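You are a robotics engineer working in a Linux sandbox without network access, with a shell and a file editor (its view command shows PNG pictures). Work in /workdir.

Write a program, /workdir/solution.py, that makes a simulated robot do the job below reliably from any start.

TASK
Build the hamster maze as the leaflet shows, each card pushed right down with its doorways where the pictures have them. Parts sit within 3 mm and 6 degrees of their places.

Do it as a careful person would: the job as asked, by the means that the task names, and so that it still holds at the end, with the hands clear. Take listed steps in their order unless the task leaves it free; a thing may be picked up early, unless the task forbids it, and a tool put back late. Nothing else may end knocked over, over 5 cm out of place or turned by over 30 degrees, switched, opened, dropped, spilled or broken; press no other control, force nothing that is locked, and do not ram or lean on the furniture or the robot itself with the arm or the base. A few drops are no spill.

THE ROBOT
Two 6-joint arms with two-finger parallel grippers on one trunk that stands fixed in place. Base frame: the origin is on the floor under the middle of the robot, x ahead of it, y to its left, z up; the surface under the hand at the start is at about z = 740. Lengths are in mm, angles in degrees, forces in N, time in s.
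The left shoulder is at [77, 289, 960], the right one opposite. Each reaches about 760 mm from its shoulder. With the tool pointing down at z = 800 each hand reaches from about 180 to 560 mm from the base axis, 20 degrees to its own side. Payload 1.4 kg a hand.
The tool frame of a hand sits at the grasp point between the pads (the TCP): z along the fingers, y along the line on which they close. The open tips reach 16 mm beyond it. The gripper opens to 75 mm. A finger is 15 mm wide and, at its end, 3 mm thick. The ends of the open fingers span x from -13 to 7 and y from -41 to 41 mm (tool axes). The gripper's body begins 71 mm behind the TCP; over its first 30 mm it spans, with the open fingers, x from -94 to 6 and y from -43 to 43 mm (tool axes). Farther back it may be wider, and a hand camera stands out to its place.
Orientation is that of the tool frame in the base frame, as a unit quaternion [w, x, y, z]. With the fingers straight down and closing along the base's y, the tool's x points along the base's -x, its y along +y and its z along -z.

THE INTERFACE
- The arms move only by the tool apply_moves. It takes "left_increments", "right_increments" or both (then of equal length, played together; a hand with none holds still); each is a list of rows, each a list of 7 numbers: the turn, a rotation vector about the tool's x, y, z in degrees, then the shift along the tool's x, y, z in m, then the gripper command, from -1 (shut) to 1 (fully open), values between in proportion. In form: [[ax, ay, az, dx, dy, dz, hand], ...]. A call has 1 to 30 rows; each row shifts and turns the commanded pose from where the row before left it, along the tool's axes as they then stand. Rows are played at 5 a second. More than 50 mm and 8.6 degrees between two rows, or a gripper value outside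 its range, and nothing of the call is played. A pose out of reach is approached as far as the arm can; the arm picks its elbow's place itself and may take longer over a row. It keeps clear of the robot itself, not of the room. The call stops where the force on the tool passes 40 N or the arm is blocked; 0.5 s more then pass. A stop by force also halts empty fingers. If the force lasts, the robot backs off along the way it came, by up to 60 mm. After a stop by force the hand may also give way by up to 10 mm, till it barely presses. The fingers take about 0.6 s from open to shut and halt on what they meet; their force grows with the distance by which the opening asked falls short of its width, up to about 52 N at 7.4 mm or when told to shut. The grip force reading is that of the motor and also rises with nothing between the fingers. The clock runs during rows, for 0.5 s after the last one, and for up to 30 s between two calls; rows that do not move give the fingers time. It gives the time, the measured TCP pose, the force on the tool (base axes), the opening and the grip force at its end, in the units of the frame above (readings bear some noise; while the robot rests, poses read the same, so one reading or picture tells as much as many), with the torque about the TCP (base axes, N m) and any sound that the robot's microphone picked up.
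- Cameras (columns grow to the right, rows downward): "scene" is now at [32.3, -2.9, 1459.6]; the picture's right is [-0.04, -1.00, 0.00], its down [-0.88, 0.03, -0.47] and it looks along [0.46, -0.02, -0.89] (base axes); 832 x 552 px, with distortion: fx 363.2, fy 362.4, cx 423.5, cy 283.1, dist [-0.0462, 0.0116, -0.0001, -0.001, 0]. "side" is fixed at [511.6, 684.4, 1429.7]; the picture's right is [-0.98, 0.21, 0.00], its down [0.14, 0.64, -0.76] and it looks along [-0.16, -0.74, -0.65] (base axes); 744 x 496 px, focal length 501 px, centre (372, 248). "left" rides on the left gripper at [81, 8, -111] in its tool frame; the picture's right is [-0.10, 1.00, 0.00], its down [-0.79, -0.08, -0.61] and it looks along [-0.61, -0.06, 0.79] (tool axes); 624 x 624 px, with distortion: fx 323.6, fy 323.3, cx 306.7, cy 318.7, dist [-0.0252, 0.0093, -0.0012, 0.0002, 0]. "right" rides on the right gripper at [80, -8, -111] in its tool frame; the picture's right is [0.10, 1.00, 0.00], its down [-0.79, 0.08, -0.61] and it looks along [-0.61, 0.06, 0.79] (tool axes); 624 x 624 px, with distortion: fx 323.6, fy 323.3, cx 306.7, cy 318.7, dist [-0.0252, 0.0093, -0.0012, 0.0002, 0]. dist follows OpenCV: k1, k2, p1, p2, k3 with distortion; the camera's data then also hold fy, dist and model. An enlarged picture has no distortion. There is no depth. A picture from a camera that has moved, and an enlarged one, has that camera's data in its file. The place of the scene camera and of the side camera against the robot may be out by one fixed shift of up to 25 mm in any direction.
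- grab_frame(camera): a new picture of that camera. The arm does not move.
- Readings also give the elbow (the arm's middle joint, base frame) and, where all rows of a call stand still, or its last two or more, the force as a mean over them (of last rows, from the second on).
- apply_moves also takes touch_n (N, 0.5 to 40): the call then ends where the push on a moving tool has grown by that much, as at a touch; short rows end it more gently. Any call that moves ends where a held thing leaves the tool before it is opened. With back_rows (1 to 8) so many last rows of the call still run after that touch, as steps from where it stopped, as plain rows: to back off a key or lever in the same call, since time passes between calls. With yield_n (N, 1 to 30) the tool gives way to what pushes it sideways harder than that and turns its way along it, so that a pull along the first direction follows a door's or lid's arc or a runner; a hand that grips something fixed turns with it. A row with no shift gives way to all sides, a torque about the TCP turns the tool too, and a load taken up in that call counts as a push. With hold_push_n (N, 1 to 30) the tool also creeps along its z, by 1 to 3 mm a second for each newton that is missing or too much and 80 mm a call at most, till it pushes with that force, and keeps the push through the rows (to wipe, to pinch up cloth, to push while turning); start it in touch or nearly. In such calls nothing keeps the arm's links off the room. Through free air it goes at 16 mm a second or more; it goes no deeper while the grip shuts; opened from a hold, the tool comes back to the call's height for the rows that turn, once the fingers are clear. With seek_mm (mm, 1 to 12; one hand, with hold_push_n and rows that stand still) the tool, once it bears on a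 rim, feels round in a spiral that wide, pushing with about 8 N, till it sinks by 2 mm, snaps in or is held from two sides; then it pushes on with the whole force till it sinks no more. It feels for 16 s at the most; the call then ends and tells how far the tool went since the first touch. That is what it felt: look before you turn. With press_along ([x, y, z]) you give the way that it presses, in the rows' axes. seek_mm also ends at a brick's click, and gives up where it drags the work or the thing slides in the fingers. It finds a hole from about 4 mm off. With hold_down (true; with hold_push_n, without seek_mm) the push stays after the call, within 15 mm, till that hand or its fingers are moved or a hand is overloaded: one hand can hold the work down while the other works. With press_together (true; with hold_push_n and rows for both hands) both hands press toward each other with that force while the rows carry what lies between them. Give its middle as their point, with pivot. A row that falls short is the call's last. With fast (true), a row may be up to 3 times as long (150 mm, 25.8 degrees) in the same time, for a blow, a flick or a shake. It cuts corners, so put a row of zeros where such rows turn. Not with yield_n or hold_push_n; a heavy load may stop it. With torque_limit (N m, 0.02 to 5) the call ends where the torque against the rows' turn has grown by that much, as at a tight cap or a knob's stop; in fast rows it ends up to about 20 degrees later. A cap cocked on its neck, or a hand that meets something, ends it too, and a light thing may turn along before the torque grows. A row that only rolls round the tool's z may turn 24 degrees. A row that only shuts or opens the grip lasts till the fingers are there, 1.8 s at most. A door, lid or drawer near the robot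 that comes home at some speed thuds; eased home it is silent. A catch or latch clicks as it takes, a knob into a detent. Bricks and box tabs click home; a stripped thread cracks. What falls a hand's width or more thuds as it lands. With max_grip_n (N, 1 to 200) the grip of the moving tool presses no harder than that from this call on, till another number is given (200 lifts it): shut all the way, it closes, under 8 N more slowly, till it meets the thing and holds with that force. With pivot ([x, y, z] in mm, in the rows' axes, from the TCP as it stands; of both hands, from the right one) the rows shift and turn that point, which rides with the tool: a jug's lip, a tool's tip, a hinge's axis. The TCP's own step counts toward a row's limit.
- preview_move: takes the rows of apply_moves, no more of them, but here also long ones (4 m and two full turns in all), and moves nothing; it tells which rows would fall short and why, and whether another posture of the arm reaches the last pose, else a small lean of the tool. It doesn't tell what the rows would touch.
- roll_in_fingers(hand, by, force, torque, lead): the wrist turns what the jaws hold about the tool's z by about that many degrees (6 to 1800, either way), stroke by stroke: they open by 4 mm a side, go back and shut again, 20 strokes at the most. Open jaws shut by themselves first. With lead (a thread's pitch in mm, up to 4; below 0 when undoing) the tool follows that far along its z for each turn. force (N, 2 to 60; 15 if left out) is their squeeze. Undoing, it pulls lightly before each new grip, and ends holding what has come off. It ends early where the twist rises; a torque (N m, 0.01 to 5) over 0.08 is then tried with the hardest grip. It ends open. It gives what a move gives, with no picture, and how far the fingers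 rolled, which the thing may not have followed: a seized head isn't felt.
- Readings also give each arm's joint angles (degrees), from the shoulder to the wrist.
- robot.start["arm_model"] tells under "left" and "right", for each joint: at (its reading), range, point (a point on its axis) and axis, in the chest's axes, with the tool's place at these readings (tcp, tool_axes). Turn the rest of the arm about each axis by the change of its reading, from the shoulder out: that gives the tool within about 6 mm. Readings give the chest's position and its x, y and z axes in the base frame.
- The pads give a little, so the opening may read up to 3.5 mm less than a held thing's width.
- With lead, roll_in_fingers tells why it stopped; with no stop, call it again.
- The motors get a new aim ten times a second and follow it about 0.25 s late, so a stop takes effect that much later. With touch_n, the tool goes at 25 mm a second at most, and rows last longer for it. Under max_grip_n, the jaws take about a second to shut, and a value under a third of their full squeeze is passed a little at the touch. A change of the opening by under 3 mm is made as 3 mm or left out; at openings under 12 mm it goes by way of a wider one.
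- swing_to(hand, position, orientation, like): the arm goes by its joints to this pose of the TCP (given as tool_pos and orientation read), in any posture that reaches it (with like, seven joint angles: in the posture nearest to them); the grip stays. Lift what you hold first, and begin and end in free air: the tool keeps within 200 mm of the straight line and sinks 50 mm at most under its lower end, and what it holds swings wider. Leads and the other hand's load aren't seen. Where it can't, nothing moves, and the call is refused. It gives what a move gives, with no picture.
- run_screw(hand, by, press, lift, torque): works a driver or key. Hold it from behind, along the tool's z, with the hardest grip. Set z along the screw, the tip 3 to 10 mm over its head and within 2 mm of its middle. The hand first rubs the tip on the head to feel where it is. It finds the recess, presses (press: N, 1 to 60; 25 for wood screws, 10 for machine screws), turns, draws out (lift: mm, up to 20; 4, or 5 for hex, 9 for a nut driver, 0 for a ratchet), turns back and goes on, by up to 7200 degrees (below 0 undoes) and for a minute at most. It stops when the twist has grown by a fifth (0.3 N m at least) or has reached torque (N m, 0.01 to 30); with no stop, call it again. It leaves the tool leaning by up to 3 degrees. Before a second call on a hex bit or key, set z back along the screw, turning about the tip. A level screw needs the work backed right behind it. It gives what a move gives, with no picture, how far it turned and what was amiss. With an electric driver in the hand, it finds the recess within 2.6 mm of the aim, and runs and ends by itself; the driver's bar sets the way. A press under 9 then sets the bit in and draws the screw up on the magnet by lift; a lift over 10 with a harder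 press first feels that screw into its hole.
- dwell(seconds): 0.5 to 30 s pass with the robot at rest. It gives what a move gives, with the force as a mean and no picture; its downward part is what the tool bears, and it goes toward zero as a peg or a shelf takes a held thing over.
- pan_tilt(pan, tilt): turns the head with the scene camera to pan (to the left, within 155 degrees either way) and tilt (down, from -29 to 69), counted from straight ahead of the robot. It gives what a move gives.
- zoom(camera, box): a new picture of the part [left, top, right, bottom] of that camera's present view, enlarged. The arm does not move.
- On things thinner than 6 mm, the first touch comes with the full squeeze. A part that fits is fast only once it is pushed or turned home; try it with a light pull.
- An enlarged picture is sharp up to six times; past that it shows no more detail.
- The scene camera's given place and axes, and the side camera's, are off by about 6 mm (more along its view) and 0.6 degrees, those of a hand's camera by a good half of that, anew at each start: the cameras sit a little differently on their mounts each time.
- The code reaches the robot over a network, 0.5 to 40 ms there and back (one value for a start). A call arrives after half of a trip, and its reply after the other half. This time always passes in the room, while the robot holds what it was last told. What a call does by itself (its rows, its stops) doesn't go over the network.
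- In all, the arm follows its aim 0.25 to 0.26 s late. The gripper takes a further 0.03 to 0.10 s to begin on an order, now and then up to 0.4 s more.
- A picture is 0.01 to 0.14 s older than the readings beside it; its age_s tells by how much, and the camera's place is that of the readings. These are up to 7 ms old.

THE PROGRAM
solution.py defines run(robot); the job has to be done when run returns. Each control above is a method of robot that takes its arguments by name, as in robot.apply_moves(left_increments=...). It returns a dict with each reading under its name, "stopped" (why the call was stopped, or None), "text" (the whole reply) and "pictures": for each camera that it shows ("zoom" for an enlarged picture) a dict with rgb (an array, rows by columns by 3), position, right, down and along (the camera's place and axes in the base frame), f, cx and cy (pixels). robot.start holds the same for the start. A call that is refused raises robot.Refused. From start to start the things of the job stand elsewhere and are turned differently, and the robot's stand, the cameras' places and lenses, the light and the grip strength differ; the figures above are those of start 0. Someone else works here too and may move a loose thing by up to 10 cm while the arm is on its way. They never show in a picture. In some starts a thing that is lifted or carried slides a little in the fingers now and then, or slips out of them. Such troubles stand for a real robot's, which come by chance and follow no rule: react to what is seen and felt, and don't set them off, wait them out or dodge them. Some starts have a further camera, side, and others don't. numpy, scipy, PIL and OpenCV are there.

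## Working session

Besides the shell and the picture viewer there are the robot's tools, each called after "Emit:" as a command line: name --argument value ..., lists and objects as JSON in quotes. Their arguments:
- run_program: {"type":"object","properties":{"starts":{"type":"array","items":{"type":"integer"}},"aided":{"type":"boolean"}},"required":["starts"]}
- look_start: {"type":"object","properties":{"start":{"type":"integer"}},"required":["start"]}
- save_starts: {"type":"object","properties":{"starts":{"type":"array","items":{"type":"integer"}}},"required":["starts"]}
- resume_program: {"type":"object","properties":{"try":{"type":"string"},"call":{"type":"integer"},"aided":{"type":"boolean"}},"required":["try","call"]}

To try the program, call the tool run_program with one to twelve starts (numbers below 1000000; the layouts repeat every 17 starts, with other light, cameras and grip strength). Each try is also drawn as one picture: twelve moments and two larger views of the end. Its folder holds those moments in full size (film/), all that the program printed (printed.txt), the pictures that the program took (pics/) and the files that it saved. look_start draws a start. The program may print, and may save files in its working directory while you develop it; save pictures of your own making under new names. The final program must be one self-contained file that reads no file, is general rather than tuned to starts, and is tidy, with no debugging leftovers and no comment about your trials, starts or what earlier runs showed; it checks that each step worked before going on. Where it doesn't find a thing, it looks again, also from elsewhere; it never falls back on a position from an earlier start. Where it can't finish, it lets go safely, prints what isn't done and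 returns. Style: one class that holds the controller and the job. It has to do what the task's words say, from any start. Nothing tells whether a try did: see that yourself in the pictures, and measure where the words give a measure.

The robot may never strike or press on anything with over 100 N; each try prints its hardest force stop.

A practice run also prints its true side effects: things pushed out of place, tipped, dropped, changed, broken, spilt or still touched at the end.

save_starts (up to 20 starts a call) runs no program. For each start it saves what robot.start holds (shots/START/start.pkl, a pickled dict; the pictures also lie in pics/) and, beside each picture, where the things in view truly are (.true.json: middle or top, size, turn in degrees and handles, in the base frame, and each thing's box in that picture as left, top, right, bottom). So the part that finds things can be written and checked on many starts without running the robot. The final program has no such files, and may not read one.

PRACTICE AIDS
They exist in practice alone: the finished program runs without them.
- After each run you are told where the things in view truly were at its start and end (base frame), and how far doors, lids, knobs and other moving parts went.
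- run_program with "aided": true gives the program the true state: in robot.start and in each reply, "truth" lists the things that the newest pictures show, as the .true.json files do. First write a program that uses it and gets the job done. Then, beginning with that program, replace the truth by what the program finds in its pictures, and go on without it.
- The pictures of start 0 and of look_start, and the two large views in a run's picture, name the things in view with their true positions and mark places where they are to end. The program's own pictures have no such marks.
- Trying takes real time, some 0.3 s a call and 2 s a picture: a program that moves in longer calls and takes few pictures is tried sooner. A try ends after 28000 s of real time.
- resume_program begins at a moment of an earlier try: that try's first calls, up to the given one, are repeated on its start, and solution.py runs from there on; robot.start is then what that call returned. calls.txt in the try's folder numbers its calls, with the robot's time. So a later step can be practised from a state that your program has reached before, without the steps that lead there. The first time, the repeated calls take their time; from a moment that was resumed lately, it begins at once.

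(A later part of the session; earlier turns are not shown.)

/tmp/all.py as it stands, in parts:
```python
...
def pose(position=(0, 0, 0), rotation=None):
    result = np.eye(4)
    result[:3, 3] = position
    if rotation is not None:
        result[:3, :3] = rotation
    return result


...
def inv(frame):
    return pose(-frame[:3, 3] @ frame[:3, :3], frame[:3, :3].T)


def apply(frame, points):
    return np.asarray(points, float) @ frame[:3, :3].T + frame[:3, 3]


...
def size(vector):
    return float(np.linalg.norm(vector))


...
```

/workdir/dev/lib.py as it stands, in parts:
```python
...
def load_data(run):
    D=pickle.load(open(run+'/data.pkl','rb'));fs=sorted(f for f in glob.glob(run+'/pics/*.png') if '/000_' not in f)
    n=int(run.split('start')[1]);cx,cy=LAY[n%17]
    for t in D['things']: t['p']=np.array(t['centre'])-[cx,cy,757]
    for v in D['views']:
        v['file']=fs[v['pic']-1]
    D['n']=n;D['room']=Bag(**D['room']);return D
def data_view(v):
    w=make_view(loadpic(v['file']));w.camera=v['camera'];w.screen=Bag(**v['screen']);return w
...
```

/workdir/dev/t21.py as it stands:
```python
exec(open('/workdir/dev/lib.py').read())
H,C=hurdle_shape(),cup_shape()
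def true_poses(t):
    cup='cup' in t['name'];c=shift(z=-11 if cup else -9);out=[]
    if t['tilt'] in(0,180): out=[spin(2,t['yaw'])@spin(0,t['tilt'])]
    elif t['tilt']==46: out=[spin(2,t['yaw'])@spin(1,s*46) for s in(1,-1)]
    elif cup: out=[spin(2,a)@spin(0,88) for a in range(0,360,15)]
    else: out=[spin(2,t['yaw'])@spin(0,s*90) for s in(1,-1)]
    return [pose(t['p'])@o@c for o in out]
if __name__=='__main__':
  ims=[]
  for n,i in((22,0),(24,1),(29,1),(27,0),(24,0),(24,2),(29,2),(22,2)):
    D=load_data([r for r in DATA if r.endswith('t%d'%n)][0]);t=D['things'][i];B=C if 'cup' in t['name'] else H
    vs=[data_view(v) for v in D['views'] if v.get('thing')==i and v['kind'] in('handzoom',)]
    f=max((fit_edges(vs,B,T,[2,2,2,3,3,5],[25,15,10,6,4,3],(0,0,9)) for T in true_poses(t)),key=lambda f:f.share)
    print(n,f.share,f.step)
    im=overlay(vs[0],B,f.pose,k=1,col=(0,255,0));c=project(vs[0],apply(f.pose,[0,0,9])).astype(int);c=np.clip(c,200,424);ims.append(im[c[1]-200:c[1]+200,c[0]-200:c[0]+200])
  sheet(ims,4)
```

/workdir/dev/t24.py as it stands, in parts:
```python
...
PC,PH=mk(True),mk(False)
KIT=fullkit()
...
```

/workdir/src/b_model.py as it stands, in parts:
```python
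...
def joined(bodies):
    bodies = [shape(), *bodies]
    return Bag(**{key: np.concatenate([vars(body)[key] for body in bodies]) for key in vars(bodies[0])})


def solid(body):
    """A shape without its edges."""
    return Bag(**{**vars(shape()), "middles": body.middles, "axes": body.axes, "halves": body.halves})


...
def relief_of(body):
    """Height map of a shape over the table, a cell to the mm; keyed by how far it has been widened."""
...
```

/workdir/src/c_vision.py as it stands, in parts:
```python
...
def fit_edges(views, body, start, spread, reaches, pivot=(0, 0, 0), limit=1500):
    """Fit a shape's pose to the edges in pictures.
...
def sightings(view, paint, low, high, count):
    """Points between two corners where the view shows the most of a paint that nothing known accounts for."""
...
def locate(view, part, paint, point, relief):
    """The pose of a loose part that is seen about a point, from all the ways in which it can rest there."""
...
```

```bash
cd /workdir && cat > dev/t27.py <<'E'
import sys;A=sys.argv[1:];sys.argv=sys.argv[:1]
exec(open('/workdir/dev/t24.py').read())
for run in DATA[int(A[0])::2]:
    D=load_data(run);scen=joined([KIT,D['room']]);rel=relief_of(scen)
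    w0=data_view(D['views'][0]);fix=inv(fit_edges([w0],KIT,np.eye(4),[5,5,5,1,1,1],[4,3,2,2]).pose)
    for k,v in enumerate(D['views']):
        if v['kind']!='tile': continue
        v['camera']=fix@v['camera'];w=data_view(v);w.screen=joined([w.screen,solid(scen)]);out=[];t0=time.time()
        for P in(PC,PH):
            paint=P.paint(w)
            for p in sightings(w,paint,(-260,-520),(270,520),5):
                f=locate(w,P,paint,p,rel)
                if not f: out.append('none%s'%p[:2]);continue
                m=apply(f.pose,P.middle);t=min((t for t in D['things'] if ('cup' in t['name'])==(P is PC)),key=lambda t:size(t['p']-m));d=size(t['p']-m)
                out.append('%s%s %.2f/%.2f/%.2f'%('C' if P is PC else 'H',' ok%.0f t%d/%d'%(d,t['tilt'],np.degrees(np.arccos(f.pose[2,2]))) if d<12 else ' FALSE(%d,%d)'%tuple(m[:2]),f.score,f.share,f.cover))
        print(D['n'],k,'%.0fs'%(time.time()-t0),' | '.join(out))
E
python3 dev/t27.py 0 > /tmp/0.txt & python3 dev/t27.py 1 > /tmp/1.txt; wait; cat /tmp/0.txt /tmp/1.txt | grep -v 's $'
```

```text
17 1 6s H ok7 t0/24 1.00/0.85/1.00 | H ok9 t0/22 0.67/0.74/0.96
17 3 8s C ok1 t0/0 0.85/0.68/0.85 | C FALSE(167,49) 0.49/0.33/0.81 | H FALSE(198,70) 0.50/0.45/0.34 | H FALSE(197,90) 0.50/0.46/0.34 | H FALSE(200,45) 0.42/0.37/0.35 | H ok0 t90/89 1.07/0.88/0.90 | H FALSE(185,246) 0.53/0.49/0.33
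17 4 6s H FALSE(211,-74) 0.50/0.36/0.64 | H FALSE(211,-76) 0.50/0.37/0.65 | H FALSE(209,-49) 0.51/0.37/0.66 | H FALSE(213,-104) 0.38/0.27/0.56 | H FALSE(204,-24) 0.38/0.38/0.52
20 1 10s C ok1 t0/0 0.75/0.74/0.38 | C ok10 t0/46 0.51/0.60/0.37 | H ok0 t0/0 1.10/0.92/0.85 | H FALSE(2,213) 0.85/0.73/0.72 | H ok0 t0/0 1.13/0.93/0.89 | H FALSE(0,487) 0.40/0.28/0.69 | H FALSE(-213,343) 0.66/0.59/0.43
20 3 6s C ok1 t0/0 0.76/0.74/0.39 | C FALSE(-39,419) 0.51/0.48/0.39 | H FALSE(220,-12) 0.51/0.41/0.87 | H FALSE(227,114) 0.49/0.40/0.81 | H FALSE(227,102) 0.36/0.45/0.91 | H FALSE(217,-34) 0.53/0.61/0.94 | H FALSE(218,14) 0.37/0.64/0.47
20 4 5s H FALSE(220,-10) 0.53/0.41/0.90 | H FALSE(213,-38) 0.43/0.39/0.34 | H FALSE(223,42) 0.38/0.19/0.81 | H FALSE(213,-82) 0.48/0.42/0.75 | H FALSE(208,-190) 0.50/0.65/0.73
23 1 10s C ok1 t88/88 0.94/0.75/0.90 | C ok11 t88/87 0.49/0.35/0.82 | C ok4 t88/88 0.65/0.49/0.88 | C ok5 t88/88 0.64/0.46/0.87 | H ok1 t0/0 0.89/0.76/0.65 | H FALSE(-228,434) 0.64/0.52/0.59 | H FALSE(-228,328) 0.60/0.51/0.49 | H FALSE(-228,328) 0.60/0.51/0.49 | H ok1 t0/179 0.84/0.69/0.69
23 3 5s H FALSE(203,113) 0.48/0.39/0.53 | H FALSE(198,235) 0.80/0.81/0.50 | H FALSE(200,204) 0.82/0.84/0.48 | H ok1 t0/0 0.88/0.74/0.68 | H FALSE(205,78) 0.41/0.48/0.96
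23 4 5s H FALSE(202,80) 0.72/0.77/0.50 | H FALSE(202,82) 0.71/0.76/0.50 | H FALSE(205,51) 0.50/0.41/0.86 | H FALSE(206,-87) 0.65/0.70/0.50 | H FALSE(206,-49) 0.62/0.67/0.50
25 1 7s C ok1 t88/88 0.84/0.68/1.00 | H ok1 t90/90 1.01/0.82/0.95 | H ok0 t0/179 0.95/0.79/0.84 | H ok7 t90/90 0.74/0.58/0.85 | H FALSE(-166,92) 0.54/0.34/0.87
25 3 5s H FALSE(209,57) 0.53/0.49/0.34 | H FALSE(210,76) 0.47/0.29/0.77 | H FALSE(208,5) 0.40/0.35/0.72 | H FALSE(210,121) 0.36/0.20/0.73 | H FALSE(208,29) 0.51/0.47/0.33
25 4 4s H FALSE(206,-88) 0.46/0.40/0.38 | H FALSE(207,-56) 0.46/0.37/0.81 | H FALSE(207,-28) 0.47/0.42/0.34 | H FALSE(205,-89) 0.46/0.41/0.36 | H FALSE(205,-221) 0.50/0.36/0.66
27 1 8s C ok7 t0/46 0.62/0.57/0.83 | H ok0 t0/0 1.14/0.97/0.79 | H FALSE(-160,375) 0.33/0.65/0.33 | H ok0 t0/0 1.14/0.97/0.79 | H FALSE(-8,394) 0.28/0.28/0.35 | H FALSE(-175,369) 0.40/0.18/0.93
27 3 4s H FALSE(203,26) 0.51/0.47/0.35 | H FALSE(208,48) 0.50/0.40/0.91 | H FALSE(206,162) 0.56/0.37/0.82 | H FALSE(208,175) 0.52/0.41/0.90 | H FALSE(203,-1) 0.50/0.46/0.33
27 4 5s H FALSE(203,30) 0.53/0.48/0.35 | H FALSE(203,51) 0.52/0.48/0.34 | H FALSE(203,-102) 0.52/0.47/0.72 | H FALSE(203,-129) 0.55/0.48/0.75 | H FALSE(203,5) 0.49/0.43/0.39
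29 1 8s C ok1 t88/87 0.91/0.77/0.95 | C FALSE(-134,420) 0.39/0.28/0.68 | C ok1 t88/87 0.91/0.76/0.95 | C ok1 t88/87 0.95/0.81/0.95 | H FALSE(-9,395) 0.75/0.74/0.80 | H FALSE(53,324) 0.51/0.35/0.92 | H ok0 t0/0 1.07/0.89/0.85 | H ok0 t0/0 1.05/0.86/0.85
29 3 5s H FALSE(192,21) 0.44/0.36/0.82 | H FALSE(191,29) 0.52/0.46/0.40 | H FALSE(188,47) 0.52/0.48/0.34 | H FALSE(179,136) 0.54/0.50/0.33 | H FALSE(184,158) 0.60/0.48/0.95
29 4 5s H FALSE(192,11) 0.48/0.44/0.35 | H FALSE(190,29) 0.50/0.46/0.35 | H FALSE(196,-13) 0.36/0.28/0.81 | H FALSE(209,-121) 0.57/0.81/0.59 | H FALSE(211,-146) 0.49/0.36/0.65
19 1 13s C ok2 t0/0 0.94/0.76/0.90 | C ok1 t0/0 0.85/0.67/0.89 | C FALSE(30,407) 0.65/0.57/0.61 | C FALSE(33,405) 0.44/0.36/0.55 | H ok0 t46/47 1.03/0.94/0.85 | H ok1 t0/179 0.90/0.71/0.85 | H FALSE(-243,291) 0.65/0.57/0.48 | H FALSE(-227,347) 0.70/0.65/0.33 | H ok3 t46/48 0.80/0.67/1.00
19 3 8s C ok2 t0/0 0.89/0.71/0.89 | C ok1 t0/0 0.81/0.63/0.89 | C FALSE(31,405) 0.50/0.39/0.67 | C FALSE(29,409) 0.64/0.56/0.59 | H FALSE(186,125) 0.36/0.48/0.82 | H FALSE(185,113) 0.42/0.54/0.82 | H FALSE(179,219) 0.55/0.54/0.31 | H FALSE(177,248) 0.53/0.51/0.31 | H FALSE(182,152) 0.37/0.35/0.27
19 4 6s H FALSE(189,84) 0.45/0.39/0.78 | H FALSE(192,53) 0.49/0.33/0.73 | H FALSE(194,-48) 0.72/0.78/0.50 | H FALSE(192,5) 0.54/0.81/0.50 | H FALSE(194,-48) 0.72/0.78/0.50
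22 1 5s H ok1 t0/179 0.99/0.83/0.76 | H ok1 t0/179 0.99/0.83/0.76 | H FALSE(-25,321) 0.48/0.40/0.50
22 3 6s H ok1 t90/90 1.08/0.93/0.82 | H FALSE(186,36) 0.41/0.31/0.55 | H FALSE(185,44) 0.41/0.35/0.75 | H FALSE(187,-3) 0.42/0.24/0.78 | H FALSE(184,71) 0.41/0.37/0.32
22 4 4s H FALSE(187,-118) 0.47/0.43/0.32 | H FALSE(186,-56) 0.42/0.39/0.33 | H FALSE(191,-154) 0.43/0.25/0.80 | H FALSE(186,-41) 0.42/0.38/0.33 | H FALSE(187,-3) 0.41/0.24/0.78
24 1 8s C ok1 t88/88 0.96/0.92/0.75 | H ok1 t90/90 0.95/0.71/1.00 | H ok1 t0/179 1.00/0.78/0.96 | H FALSE(-221,296) 0.69/0.60/0.59 | H FALSE(-213,348) 0.67/0.58/0.50 | H FALSE(-87,353) 0.53/0.38/0.69
24 2 3s H FALSE(-218,-359) 0.39/0.22/0.75 | H FALSE(-234,-452) 1.00/0.82/1.00
24 3 5s C ok1 t88/88 0.96/0.92/0.75 | H FALSE(198,260) 0.50/0.45/0.35 | H FALSE(198,226) 0.51/0.45/0.41 | H FALSE(200,143) 0.47/0.42/0.39 | H FALSE(201,92) 0.45/0.40/0.37 | H FALSE(200,152) 0.47/0.42/0.38
24 4 5s H FALSE(205,-65) 0.42/0.37/0.71 | H FALSE(207,-42) 0.48/0.35/0.62 | H FALSE(205,10) 0.40/0.69/0.41 | H FALSE(205,-79) 0.43/0.36/0.41 | H FALSE(205,-110) 0.46/0.43/0.30
26 1 8s C ok1 t0/0 0.85/0.71/0.77 | H ok0 t0/0 0.94/0.80/0.73 | H FALSE(-250,376) 0.69/0.64/0.33 | H ok0 t0/0 0.80/0.69/0.73 | H ok7 t0/0 0.76/0.63/0.70 | H FALSE(-225,410) 0.58/0.59/0.14
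26 2 3s H FALSE(116,-504) 0.48/0.54/0.35 | H FALSE(-207,-188) 0.36/0.38/0.14
26 3 5s C ok1 t0/0 0.87/0.72/0.78 | C FALSE(-14,422) 0.59/0.47/0.67 | H FALSE(188,39) 0.47/0.46/0.24 | H FALSE(189,135) 0.45/0.45/0.23 | H FALSE(189,149) 0.43/0.37/0.75 | H FALSE(189,7) 0.40/0.33/0.78 | H FALSE(188,43) 0.47/0.47/0.24
26 4 4s H FALSE(188,25) 0.41/0.40/0.28 | H FALSE(188,11) 0.41/0.35/0.75 | H FALSE(186,-129) 0.44/0.43/0.25 | H FALSE(187,-154) 0.43/0.39/0.68 | H FALSE(188,-40) 0.40/0.36/0.68
28 1 9s C ok1 t88/87 0.85/0.70/0.87 | C ok10 t88/88 0.52/0.39/0.70 | C ok6 t88/88 0.47/0.32/0.73 | H ok0 t0/0 1.15/0.94/0.92 | H ok0 t0/0 1.08/0.86/0.95 | H ok0 t0/0 1.15/0.93/0.92 | H FALSE(-237,370) 0.58/0.49/0.47 | H FALSE(-74,381) 0.87/0.67/0.89
28 3 5s H FALSE(184,54) 0.62/0.67/0.50 | H FALSE(183,87) 0.66/0.70/0.50 | H FALSE(188,-34) 0.56/0.84/0.48 | H FALSE(186,27) 0.70/0.75/0.50 | H ok0 t0/0 1.08/0.86/0.98
28 4 5s H FALSE(189,-38) 0.52/0.78/0.49 | H FALSE(186,27) 0.62/0.67/0.50 | H FALSE(192,-71) 0.42/0.49/0.95 | H FALSE(189,-36) 0.52/0.77/0.49 | H FALSE(190,0) 0.41/0.22/0.84
33 1 9s H FALSE(-189,472) 0.43/0.20/0.99 | H FALSE(-185,477) 0.43/0.20/0.99 | H FALSE(-172,395) 0.27/0.17/0.50 | H ok0 t0/0 0.97/0.79/0.90 | H ok0 t0/0 1.12/0.95/1.00
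33 3 5s H FALSE(205,42) 0.51/0.40/0.89 | H FALSE(203,-3) 0.41/0.51/0.91 | H FALSE(212,151) 0.53/0.42/0.91 | H FALSE(210,186) 0.53/0.49/0.34 | H FALSE(205,67) 0.48/0.39/0.84
33 4 8s H FALSE(154,-35) 0.46/0.27/1.00 | H FALSE(150,-46) 0.42/0.23/0.83 | H FALSE(150,-88) 0.40/0.22/0.78 | H FALSE(202,22) 0.45/0.37/0.83 | H FALSE(199,-4) 0.53/0.49/0.33
```

```bash
cd /workdir; ls; wc -l src/* dev/*.py; cat build.py; cat src/a_geometry.py
```

```text
L
build.py
dev
mont.py
pics
runs
shots
solution.py
src
start0
tab.py
   141 src/a_geometry.py
   257 src/b_model.py
   315 src/c_vision.py
    86 src/d_arm.py
    65 src/e_parts.py
   149 src/f_class.py
    98 src/g_see.py
   106 src/h_job.py
     4 src/y_run.py
    53 dev/calib.py
    23 dev/common.py
    35 dev/data1.py
    20 dev/g1.py
    25 dev/hook.py
    17 dev/kin0.py
    44 dev/kin1.py
    49 dev/lib.py
     4 dev/mk.py
    53 dev/model0.py
    23 dev/mv0.py
    20 dev/mv1.py
    10 dev/s.py
    11 dev/t1.py
    20 dev/t10.py
     7 dev/t11.py
    14 dev/t12.py
    23 dev/t13.py
    18 dev/t14.py
    11 dev/t15.py
    10 dev/t2.py
     9 dev/t20.py
    18 dev/t21.py
    39 dev/t22.py
    19 dev/t23.py
    39 dev/t24.py
     7 dev/t25.py
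    13 dev/t26.py
    16 dev/t27.py
    22 dev/t3.py
    15 dev/t4.py
    21 dev/t5.py
    16 dev/t6.py
     8 dev/t7.py
    68 dev/t8.py
    10 dev/t9.py
    46 dev/tri.py
  2077 total
import glob,sys,re
s=''.join(open(f).read() for f in sorted(glob.glob('/workdir/src/[a-y]*_*.py')))
if 'final' in sys.argv: s=''.join(l for l in s.splitlines(True) if not l.rstrip().endswith('#D'))
else: s+=open('/workdir/dev/hook.py').read()
open('/workdir/solution.py','w').write(s);compile(s,'solution.py','exec');print(len(s.splitlines()),'lines')
"""Builds the hamster maze of the leaflet with a two-armed robot.

Lengths are in mm and angles in degrees; a pose is a 4 x 4 matrix. The kit's frame lies on the
board under the middle of the maze, x away from the robot, y to its left, z up. The joint readings
miss the true hand by some degrees, so every fine move is aimed by fitting the kit's edges in
the hand's own picture.
"""
import itertools
from types import SimpleNamespace as Bag

import cv2
import numpy as np
from scipy.spatial.transform import Rotation

# ---------------------------------------------------------------- poses


def turn(vector):
    """Rotation matrix of a rotation vector in degrees."""
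    return cv2.Rodrigues(np.radians(np.asarray(vector, float)))[0]


def turn_vector(matrix):
    return np.degrees(Rotation.from_matrix(matrix[:3, :3]).as_rotvec())


def pose(position=(0, 0, 0), rotation=None):
    result = np.eye(4)
    result[:3, 3] = position
    if rotation is not None:
        result[:3, :3] = rotation
    return result


def shift(x=0.0, y=0.0, z=0.0):
    return pose((x, y, z))


def spin(axis, angle):
    """Pose turned about the x, y or z axis (0, 1, 2)."""
    c, s = np.cos(np.radians(angle)), np.sin(np.radians(angle))
    i, j = (axis + 1) % 3, (axis + 2) % 3
    result = np.eye(4)
    result[i, i], result[i, j], result[j, i], result[j, j] = c, -s, s, c
    return result


def inv(frame):
    return pose(-frame[:3, 3] @ frame[:3, :3], frame[:3, :3].T)


def apply(frame, points):
    return np.asarray(points, float) @ frame[:3, :3].T + frame[:3, 3]


def nudge(step):
    """Pose of a six-vector: shift, then rotation vector."""
    return pose(step[:3], turn(step[3:]))


def gap(frame, other):
    """Six-vector that leads from one pose to the other, in the axes of the first."""
    between = inv(frame) @ other
    return np.r_[between[:3, 3], turn_vector(between)]


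def blend(frame, other, share):
    return frame @ nudge(gap(frame, other) * share)


def size(vector):
    return float(np.linalg.norm(vector))


def unit(vector):
    return np.asarray(vector, float) / np.maximum(np.linalg.norm(vector, axis=-1, keepdims=True), 1e-9)


def heading(frame):
    return np.degrees(np.arctan2(frame[1, 0], frame[0, 0]))


# ---------------------------------------------------------------- the arms

SIDES = {"left": 1, "right": -1}
DOWN = spin(1, 180)
JOINT_LOW = np.array([-148.0, -88, 2, -88, 2, -118])
JOINT_HIGH = np.array([173.0, 118, 175, 88, 178, 118])
UPPER_ARM, FOREARM, FOREARM_RISE, WRIST_DROP = 264.0, 245.0, 60.0, 74.0
WRIST = np.array([-44.0, 0, -166.3])


def links(hand, joints):
    """Poses of the six links, each with its origin on its joint, and of the tool."""
    side = SIDES[hand]
    frames = [shift(60, 300 * side, 960) @ spin(2, -side * joints[0])]
    frames.append(frames[-1] @ shift(20) @ spin(1, joints[1]))
    frames.append(frames[-1] @ shift(z=UPPER_ARM) @ spin(1, joints[2] - 90))
    frames.append(frames[-1] @ shift(FOREARM, 0, FOREARM_RISE) @ spin(1, joints[3] - 90))
    frames.append(frames[-1] @ shift(z=-WRIST_DROP) @ spin(0, side * (joints[4] - 90)))
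    frames.append(frames[-1] @ spin(2, side * joints[5]))
    frames.append(frames[-1] @ pose(WRIST) @ DOWN)
    return frames


def forward(hand, joints):
    return links(hand, joints)[-1]


def inverse(hand, tool):
    """Joint angles for tool poses (any leading shape) and the reach that is left over, in mm."""
    side = SIDES[hand]
    axes = tool[..., :3, :3] @ DOWN[:3, :3]
    wrist = tool[..., :3, 3] - axes @ WRIST - [60, 300 * side, 960]
    azimuth = np.arctan2(wrist[..., 1], wrist[..., 0])
    c, s = np.cos(azimuth)[..., None], np.sin(azimuth)[..., None]
    outward = c * axes[..., 0, :] + s * axes[..., 1, :]
    across = c * axes[..., 1, :] - s * axes[..., 0, :]
    pitch = np.arctan2(outward[..., 2], axes[..., 2, 2])
    sway = np.arcsin(np.clip(-across[..., 2], -1, 1))
    roll = np.arctan2(across[..., 0], across[..., 1])
    out = np.hypot(wrist[..., 0], wrist[..., 1]) - 20 + WRIST_DROP * np.sin(pitch)
    up = wrist[..., 2] + WRIST_DROP * np.cos(pitch)
    fore, span = np.hypot(FOREARM, FOREARM_RISE), np.hypot(out, up)
    bend = np.arccos(np.clip((span**2 - UPPER_ARM**2 - fore**2) / (2 * UPPER_ARM * fore), -1, 1))
    shoulder = np.arctan2(out, up) - np.arctan2(fore * np.sin(bend), UPPER_ARM + fore * np.cos(bend))
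    elbow = bend + np.arctan2(FOREARM_RISE, FOREARM)
    angles = [-side * azimuth, shoulder, elbow, pitch + np.pi - shoulder - elbow,
              np.pi / 2 + side * sway, side * roll]
    return np.degrees(np.stack(angles, -1)), UPPER_ARM + fore - span


def spare_reach(elbow):
    """Reach that is left at an angle of the elbow, in mm."""
    fore, bend = np.hypot(FOREARM, FOREARM_RISE), np.radians(elbow) - np.arctan2(FOREARM_RISE, FOREARM)
    return np.sign(bend) * (UPPER_ARM + fore - np.sqrt(UPPER_ARM**2 + fore**2 + 2 * UPPER_ARM * fore * np.cos(bend)))


def reading_pose(reply, hand):
    w, *vector = reply[hand + "_orientation"]
    return pose(reply[hand + "_tool_pos"], Rotation.from_quat([*vector, w]).as_matrix())
```

```bash
cd /workdir; cat src/b_model.py
```

```text
# ---------------------------------------------------------------- shapes
# A shape has boxes (middles, axes, halves), which hide and block, and edge samples (points, runs,
# radii), which are looked for in pictures. A sample with a radius lies on a cylinder's outline.


def shape(boxes=(), lines=(), spacing=4.0):
    """boxes: (corner, opposite corner[, pose]); lines: (start, end[, radius])."""
    middles, axes, halves, points, runs, radii = [], [], [], [], [], []
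    for low, high, *frame in boxes:
        frame = frame[0] if frame else np.eye(4)
        middles.append(apply(frame, np.add(low, high) / 2))
        axes.append(frame[:3, :3])
        halves.append(np.abs(np.subtract(high, low)) / 2)
    for start, end, *radius in lines:
        run = np.subtract(end, start)
        count = max(1, round(size(run) / spacing))
        points.extend(start + np.outer((np.arange(count) + 0.5) / count, run))
        runs.extend([unit(run)] * count)
        radii.extend((radius or [0]) * count)
    return Bag(middles=np.reshape(middles, (-1, 3)), axes=np.reshape(axes, (-1, 3, 3)),
               halves=np.reshape(halves, (-1, 3)), points=np.reshape(points, (-1, 3)),
               runs=np.reshape(runs, (-1, 3)), radii=np.array(radii, float))


def moved(frame, body):
    return Bag(middles=apply(frame, body.middles), axes=frame[:3, :3] @ body.axes, halves=body.halves,
               points=apply(frame, body.points), runs=body.runs @ frame[:3, :3].T, radii=body.radii)


def joined(bodies):
    bodies = [shape(), *bodies]
    return Bag(**{key: np.concatenate([vars(body)[key] for body in bodies]) for key in vars(bodies[0])})


def solid(body):
    """A shape without its edges."""
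    return Bag(**{**vars(shape()), "middles": body.middles, "axes": body.axes, "halves": body.halves})


def chain(corners):
    return list(zip(corners, corners[1:]))


def rectangle(x0, x1, y0, y1, z):
    return chain([(x0, y0, z), (x1, y0, z), (x1, y1, z), (x0, y1, z), (x0, y0, z)])


def circle(x, y, radius, z, count=24):
    angles = np.linspace(0, 2 * np.pi, count + 1)
    return chain([(x + radius * np.cos(a), y + radius * np.sin(a), z) for a in angles])


def block_lines(low, high):
    (x0, y0, z0), (x1, y1, z1) = low, high
    uprights = [((x, y, z0), (x, y, z1)) for x in (x0, x1) for y in (y0, y1)]
    return rectangle(x0, x1, y0, y1, z0) + rectangle(x0, x1, y0, y1, z1) + uprights


def blocks(boxes):
    return shape(boxes, [line for box in boxes for line in block_lines(*box)])


def post(x, y, radius, z0, z1):
    """An upright cylinder: boxes within it, and its outline."""
    a, b = radius * np.cos(np.radians(15)), radius * np.sin(np.radians(15))
    boxes = [((-a, -b, z0), (a, b, z1), shift(x, y) @ spin(2, angle)) for angle in range(0, 180, 30)]
    return shape(boxes, [((x, y, z0), (x, y, z1), side * radius) for side in (1, -1)], 3)


FLOOR, WALL_TOP, TABLE = 6.0, 62.0, -17.0
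SOCKET = (104.5, -30.0)
RING = (62.0, -93.0)


def maze_shape():
    boxes = [((-114, -127, 0), (114, 127, FLOOR))]
    lines = rectangle(-95.6, 95.6, -126.6, 126.6, WALL_TOP) + rectangle(-91.5, 91.5, -122.4, 122.4, WALL_TOP)
    lines += rectangle(-91, 91, -122, 122, FLOOR) + block_lines(*boxes[0])
    lines += circle(*RING, 19.15, 9.55) + circle(*RING, 16.65, 9.55)
    lines += circle(*SOCKET, 8.2, 33.5, 12) + circle(*SOCKET, 5.6, 33.5, 12)
    rails = []
    for s in (1, -1):
        boxes += [((s * 91, -127, FLOOR), (s * 96, 127, WALL_TOP)), ((-96, s * 122, FLOOR), (96, s * 127, WALL_TOP))]
        lines += rectangle(-10, 10, s * 67, s * 119, 9.55) + rectangle(-6.7, 6.7, s * 70.3, s * 115.7, 9.55)
        for t in (1, -1):
            ribs = [((s * 91, y + t * 2.35, FLOOR), (s * 85, y + t * 6.45, 55)) for y in (-62, 0, 62)]
            ribs += [((x + t * 2.35, s * 122, FLOOR), (x + t * 6.45, s * 116, 55)) for x in (-31, 31)]
            lines += [line for rib in ribs for line in block_lines(*rib)[8:]]
            for y in (-62, 0, 62):
                lines += rectangle(s * 91, s * 85, y + t * 4.1, y + t * 6.45, 60)
            for x in (-31, 31):
                lines += rectangle(x + t * 4.1, x + t * 6.45, s * 122, s * 116, 60)
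            boxes += [(low, (*high[:2], 60)) for low, high in ribs]
            boxes += [((t * 6.7, s * 67, FLOOR), (t * 10, s * 119, 9.55)),
                      ((-10, s * 93 + t * 22.7, FLOOR), (10, s * 93 + t * 26, 9.55)),
                      ((s * 96, t * 25 - s * 93, FLOOR), (s * 101, t * 30 - s * 93, 54))]
            rails.append(((s * 101, t * 19.5 - s * 93, FLOOR), (s * 105, t * 30 - s * 93, 54)))
    return joined([shape(boxes, lines), blocks(rails), post(*SOCKET, 8.2, FLOOR, 33.5)])


def board_shape():
    boxes = []
    for s in (1, -1):
        boxes += [((s * 114.7, -24, 0), (s * 126.5, 24, 9.6)), ((-24, s * 127.7, 0), (24, s * 139.4, 9.6))]
        boxes += [((-100, y + s * 2.4, 0), (130, y + s * 7.4, 10.5)) for y in (190, 252)]
        boxes += [((-50, y + s * 2.4, 0), (120, y + s * 7.4, 10.5)) for y in (-180, -232, -284)]
        boxes += [((x + s * 2.4, -365, 0), (x + s * 7.4, -325, 10.5)) for x in (0, 75)]
    lines = rectangle(-150, 150, -390, 390, 0) + rectangle(-150, 150, -390, 390, TABLE)
    lines += rectangle(-145, -127, 250, 370, 0) + circle(100, 345, 10.4, 20.2, 12)
    return joined([shape([((-150, -390, TABLE), (150, 390, 0))], lines), blocks(boxes), post(100, 345, 10.4, 0, 20.2)])


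def card_shape(half, height, doors=(), top_slits=(), low_slits=()):
    """A card with its origin in the middle of its lower edge, x along it and z up."""
    lower = [[(x - 18, 0)] + [(x - 18 * np.cos(a), 18 + 18 * np.sin(a)) for a in np.linspace(0, np.pi, 13)]
             + [(x + 18, 0)] for x in doors]
    lower += [[(x - 2.5, 0), (x - 2.5, 28.3), (x + 2.5, 28.3), (x + 2.5, 0)] for x in low_slits]
    upper = [[(x + 4, height), (x + 2.5, height - 4), (x + 2.5, 27.5), (x - 2.5, 27.5), (x - 2.5, height - 4),
              (x - 4, height)] for x in sorted(top_slits, reverse=True)]
    corners = [(-half, 0), *sum(sorted(lower), []), (half, 0), (half, height), *sum(upper, []),
               (-half, height), (-half, 0)]
    lines = [line for y in (-2, 2) for line in chain([(x, y, z) for x, z in corners])]
    lines += [((x, -2, z), (x, 2, z)) for x in (-half, half) for z in (0, height)]
    return shape([((-half, -2, 0), (half, 2, height))], lines)


def hurdle_shape():
    half = [(5, 0), (6, 1.45), (6, 15.5), (4.1, 18)]
    profile = half + [(-y, z) for y, z in half[::-1]] + half[:1]
    lines = [line for x in (-22, 22) for line in chain([(x, y, z) for y, z in profile])]
    lines += [((-22, y, z), (22, y, z)) for y, z in profile[1:]]
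    lines += [((x, y, 1.5), (x, y, 15.5)) for y in (-6.05, 6.05) for x in np.arange(-17.5, 18, 7)]
    boxes = [((-22, -y, low), (22, y, high)) for y, low, high in ((6, 1.45, 15.5), (5, 0, 16.8), (4.1, 0, 18))]
    return shape(boxes, lines, 2.5)


def cup_shape():
    rings = [(15.5, 21), (14.2, 22), (12.3, 22), (13.6, 0)]
    lines = [line for radius, z in rings for line in circle(0, 0, radius, z, 36)]
    return joined([post(0, 0, 14.9, 1.5, 8), post(0, 0, 15.15, 8, 14.5), post(0, 0, 15.4, 14.5, 21),
                   solid(post(0, 0, 13.8, 0, 22)), shape(lines=lines)])


def flag_shape():
    pennant = shape([((4, -0.5, 92), (22, 0.5, 106)), ((22, -0.5, 97), (40, 0.5, 101))],
                    chain([(4, 0, 112), (40, 0, 99), (4, 0, 86)]), 3)
    return joined([post(0, 0, 4, 0, 115), pennant, shape(lines=circle(0, 0, 4, 0.3, 8))])


def leaflet_shape():
    """The leaflet on its easel as a stair of boxes, with its origin in the middle of its foot."""
    stair = [((152 * share + 1, -210, 0), (195, 210, 265 * (share + 0.05))) for share in np.arange(0, 1, 0.05)]
    return shape(stair, chain([(0, -210, 1), (0, 210, 1), (152, 210, 265), (152, -210, 265), (0, -210, 1)]), 8)


# A finger's outline from its tip upward: z, x of its back, thickness. Its front lies at x = 7.
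FINGER = np.array([(16, -5, 2.5), (8, -12, 4), (0, -19, 5.5), (-10, -29, 8.5), (-20, -39, 12), (-28, -48, 15.5),
                   (-35, -57, 19), (-45, -77, 24), (-51, -94, 27), (-68, -94, 27)])
PALM = [((-94, -45, -87), (7, 45, -62)), ((-88, -32, -205), (-10, 32, -87))]
PLATFORM = ((-100, -425, 800), (162, 425, 872))
CAMERA_MOUNT = [((-14, -10, -128), (72, 10, -118)), ((70, -22, -138), (102, 22, -104))]


def hand_shape(width):
    boxes = [((back, s * width / 2, z0), (7, s * (width / 2 + thick), z1))
             for s in (1, -1) for (z0, _, _), (z1, back, thick) in zip(FINGER, FINGER[1:])]
    return shape(boxes + PALM)


def finger_outline(width):
    """The edges of the fingers that the hand's camera sees against the background."""
    front = [(5.9, 1.7, 15), (5.9, 3.35, 8), (6, 4.65, 0), (7.3, 5, -8), (7.55, 6.3, -16), (7.8, 10.3, -26),
             (7.8, 14.4, -36), (7.8, 18.6, -46)]
    back = [(-4, 0, 15), (-10.3, 0, 8), (-17.7, 0, 0), (-27.9, 0.65, -12), (-38.6, 1.35, -24), (-48, 1.75, -36)]
    tip = [(7, 0.3, 11.1), (7, 0.9, 11.1), (7, 1.5, 11.1)]
    return shape(lines=[line for s in (1, -1) for edge in (front, back, tip)
                        for line in chain([(x, s * (width / 2 + y), z) for x, y, z in edge])], spacing=2)


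def finger_points(width):
    """Points along the edges of the fingers, in the tool's frame."""
    lines = []
    for s in (1, -1):
        rings = [[(x, s * (width / 2 + depth), z) for x, depth in ((7, 0), (7, thick), (back, thick), (back, 0), (7, 0))]
                 for z, back, thick in FINGER]
        lines += [line for rail in list(zip(*rings))[:4] for line in chain(rail)]
        lines += chain(rings[0]) + [(ring[1], ring[2]) for ring in rings[1:-1:2]]
    return shape(lines=lines, spacing=6).points


def palm_points():
    """Points on the rest of the hand."""
    lines = [line for box in PALM + CAMERA_MOUNT for line in block_lines(*box)]
    lines += [((-94, y, -62), (7, y, -62)) for y in (-22, 0, 22)] + [((7, 0, -62), (7, 0, -118)), ((0, 0, -118), (102, 0, -104))]
    return shape(lines=lines, spacing=14).points


def arm_shape(hand, joints):
    frames = links(hand, joints)
    return shape([((-50, -50, -40), (50, 50, 310), frames[1]), ((-40, -45, -10), (290, 45, 105), frames[2]),
                  ((-45, -45, -110), (75, 45, 40), frames[3])] + [(*box, frames[6]) for box in CAMERA_MOUNT])


def distances(points, body):
    """Distance of each point from the nearest box of a shape."""
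    over = np.abs(np.einsum("...ni,nij->...nj", points[..., None, :] - body.middles, body.axes)) - body.halves
    return np.linalg.norm(np.maximum(over, 0), axis=-1).min(-1)


def corners_of(body):
    signs = np.array(list(itertools.product((-1, 1), repeat=3)))
    return body.middles[:, None] + np.einsum("nij,nkj->nki", body.axes, signs * body.halves[:, None])


RELIEF_LOW, RELIEF_SIZE = np.array([-620, -800]), (1100, 1650)


def relief_of(body):
    """Height map of a shape over the table, a cell to the mm; keyed by how far it has been widened."""
    heights = np.full(RELIEF_SIZE, TABLE, np.float32)
    for corners in sorted(corners_of(body), key=lambda box: box[:, 2].max()):
        outline = cv2.convexHull(np.round((corners[:, :2] - RELIEF_LOW)[:, ::-1] * 16).astype(np.int32))
        cv2.fillConvexPoly(heights, outline, max(TABLE, corners[:, 2].max()), shift=4)
    return {0: heights}


def headroom(relief, points, wide):
    """How far points lie above all that stands, with that made so many mm wider (or narrower)."""
    if wide not in relief:
        disc = cv2.getStructuringElement(cv2.MORPH_ELLIPSE, (2 * abs(wide) + 1,) * 2)
        relief[wide] = (cv2.dilate if wide > 0 else cv2.erode)(relief[0], disc)
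    row, column = (np.clip(points[..., k] - RELIEF_LOW[k] + 0.5, 0, RELIEF_SIZE[k] - 1).astype(np.intp) for k in (0, 1))
    return points[..., 2] - relief[wide][row, column]


def carried(frames, points):
    """Points as each of many poses carries them."""
    return points @ np.swapaxes(frames[..., :3, :3], -1, -2) + frames[..., None, :3, 3]


def hidden(eye, points, body, grow=-0.15):
    """Which points a shape hides from the eye."""
    result = np.zeros(len(points), bool)
    if not len(points):
        return result
    rays, ahead = (points - eye).T, unit(points.mean(0) - eye)
    cone = np.arccos(np.clip(unit(rays.T) @ ahead, -1, 1)).max()
    share = (np.linalg.norm(body.halves, axis=1) + 2 * abs(grow)) / np.linalg.norm(body.middles - eye, axis=1)
    near = (share > 1) | (np.arccos(np.clip(unit(body.middles - eye) @ ahead, -1, 1)) < cone + np.arcsin(share.clip(0, 1)))
    with np.errstate(divide="ignore", invalid="ignore"):
        for middle, axes, half in zip(body.middles[near], body.axes[near], body.halves[near] + grow):
            origin, slope = ((eye - middle) @ axes)[:, None], 1 / (axes.T @ rays)
            first, second = (-half[:, None] - origin) * slope, (half[:, None] - origin) * slope
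            enter, leave = np.minimum(first, second).max(0), np.maximum(first, second).min(0)
            result |= (enter < leave) & (enter < 1) & (leave > 0)
    return result
```

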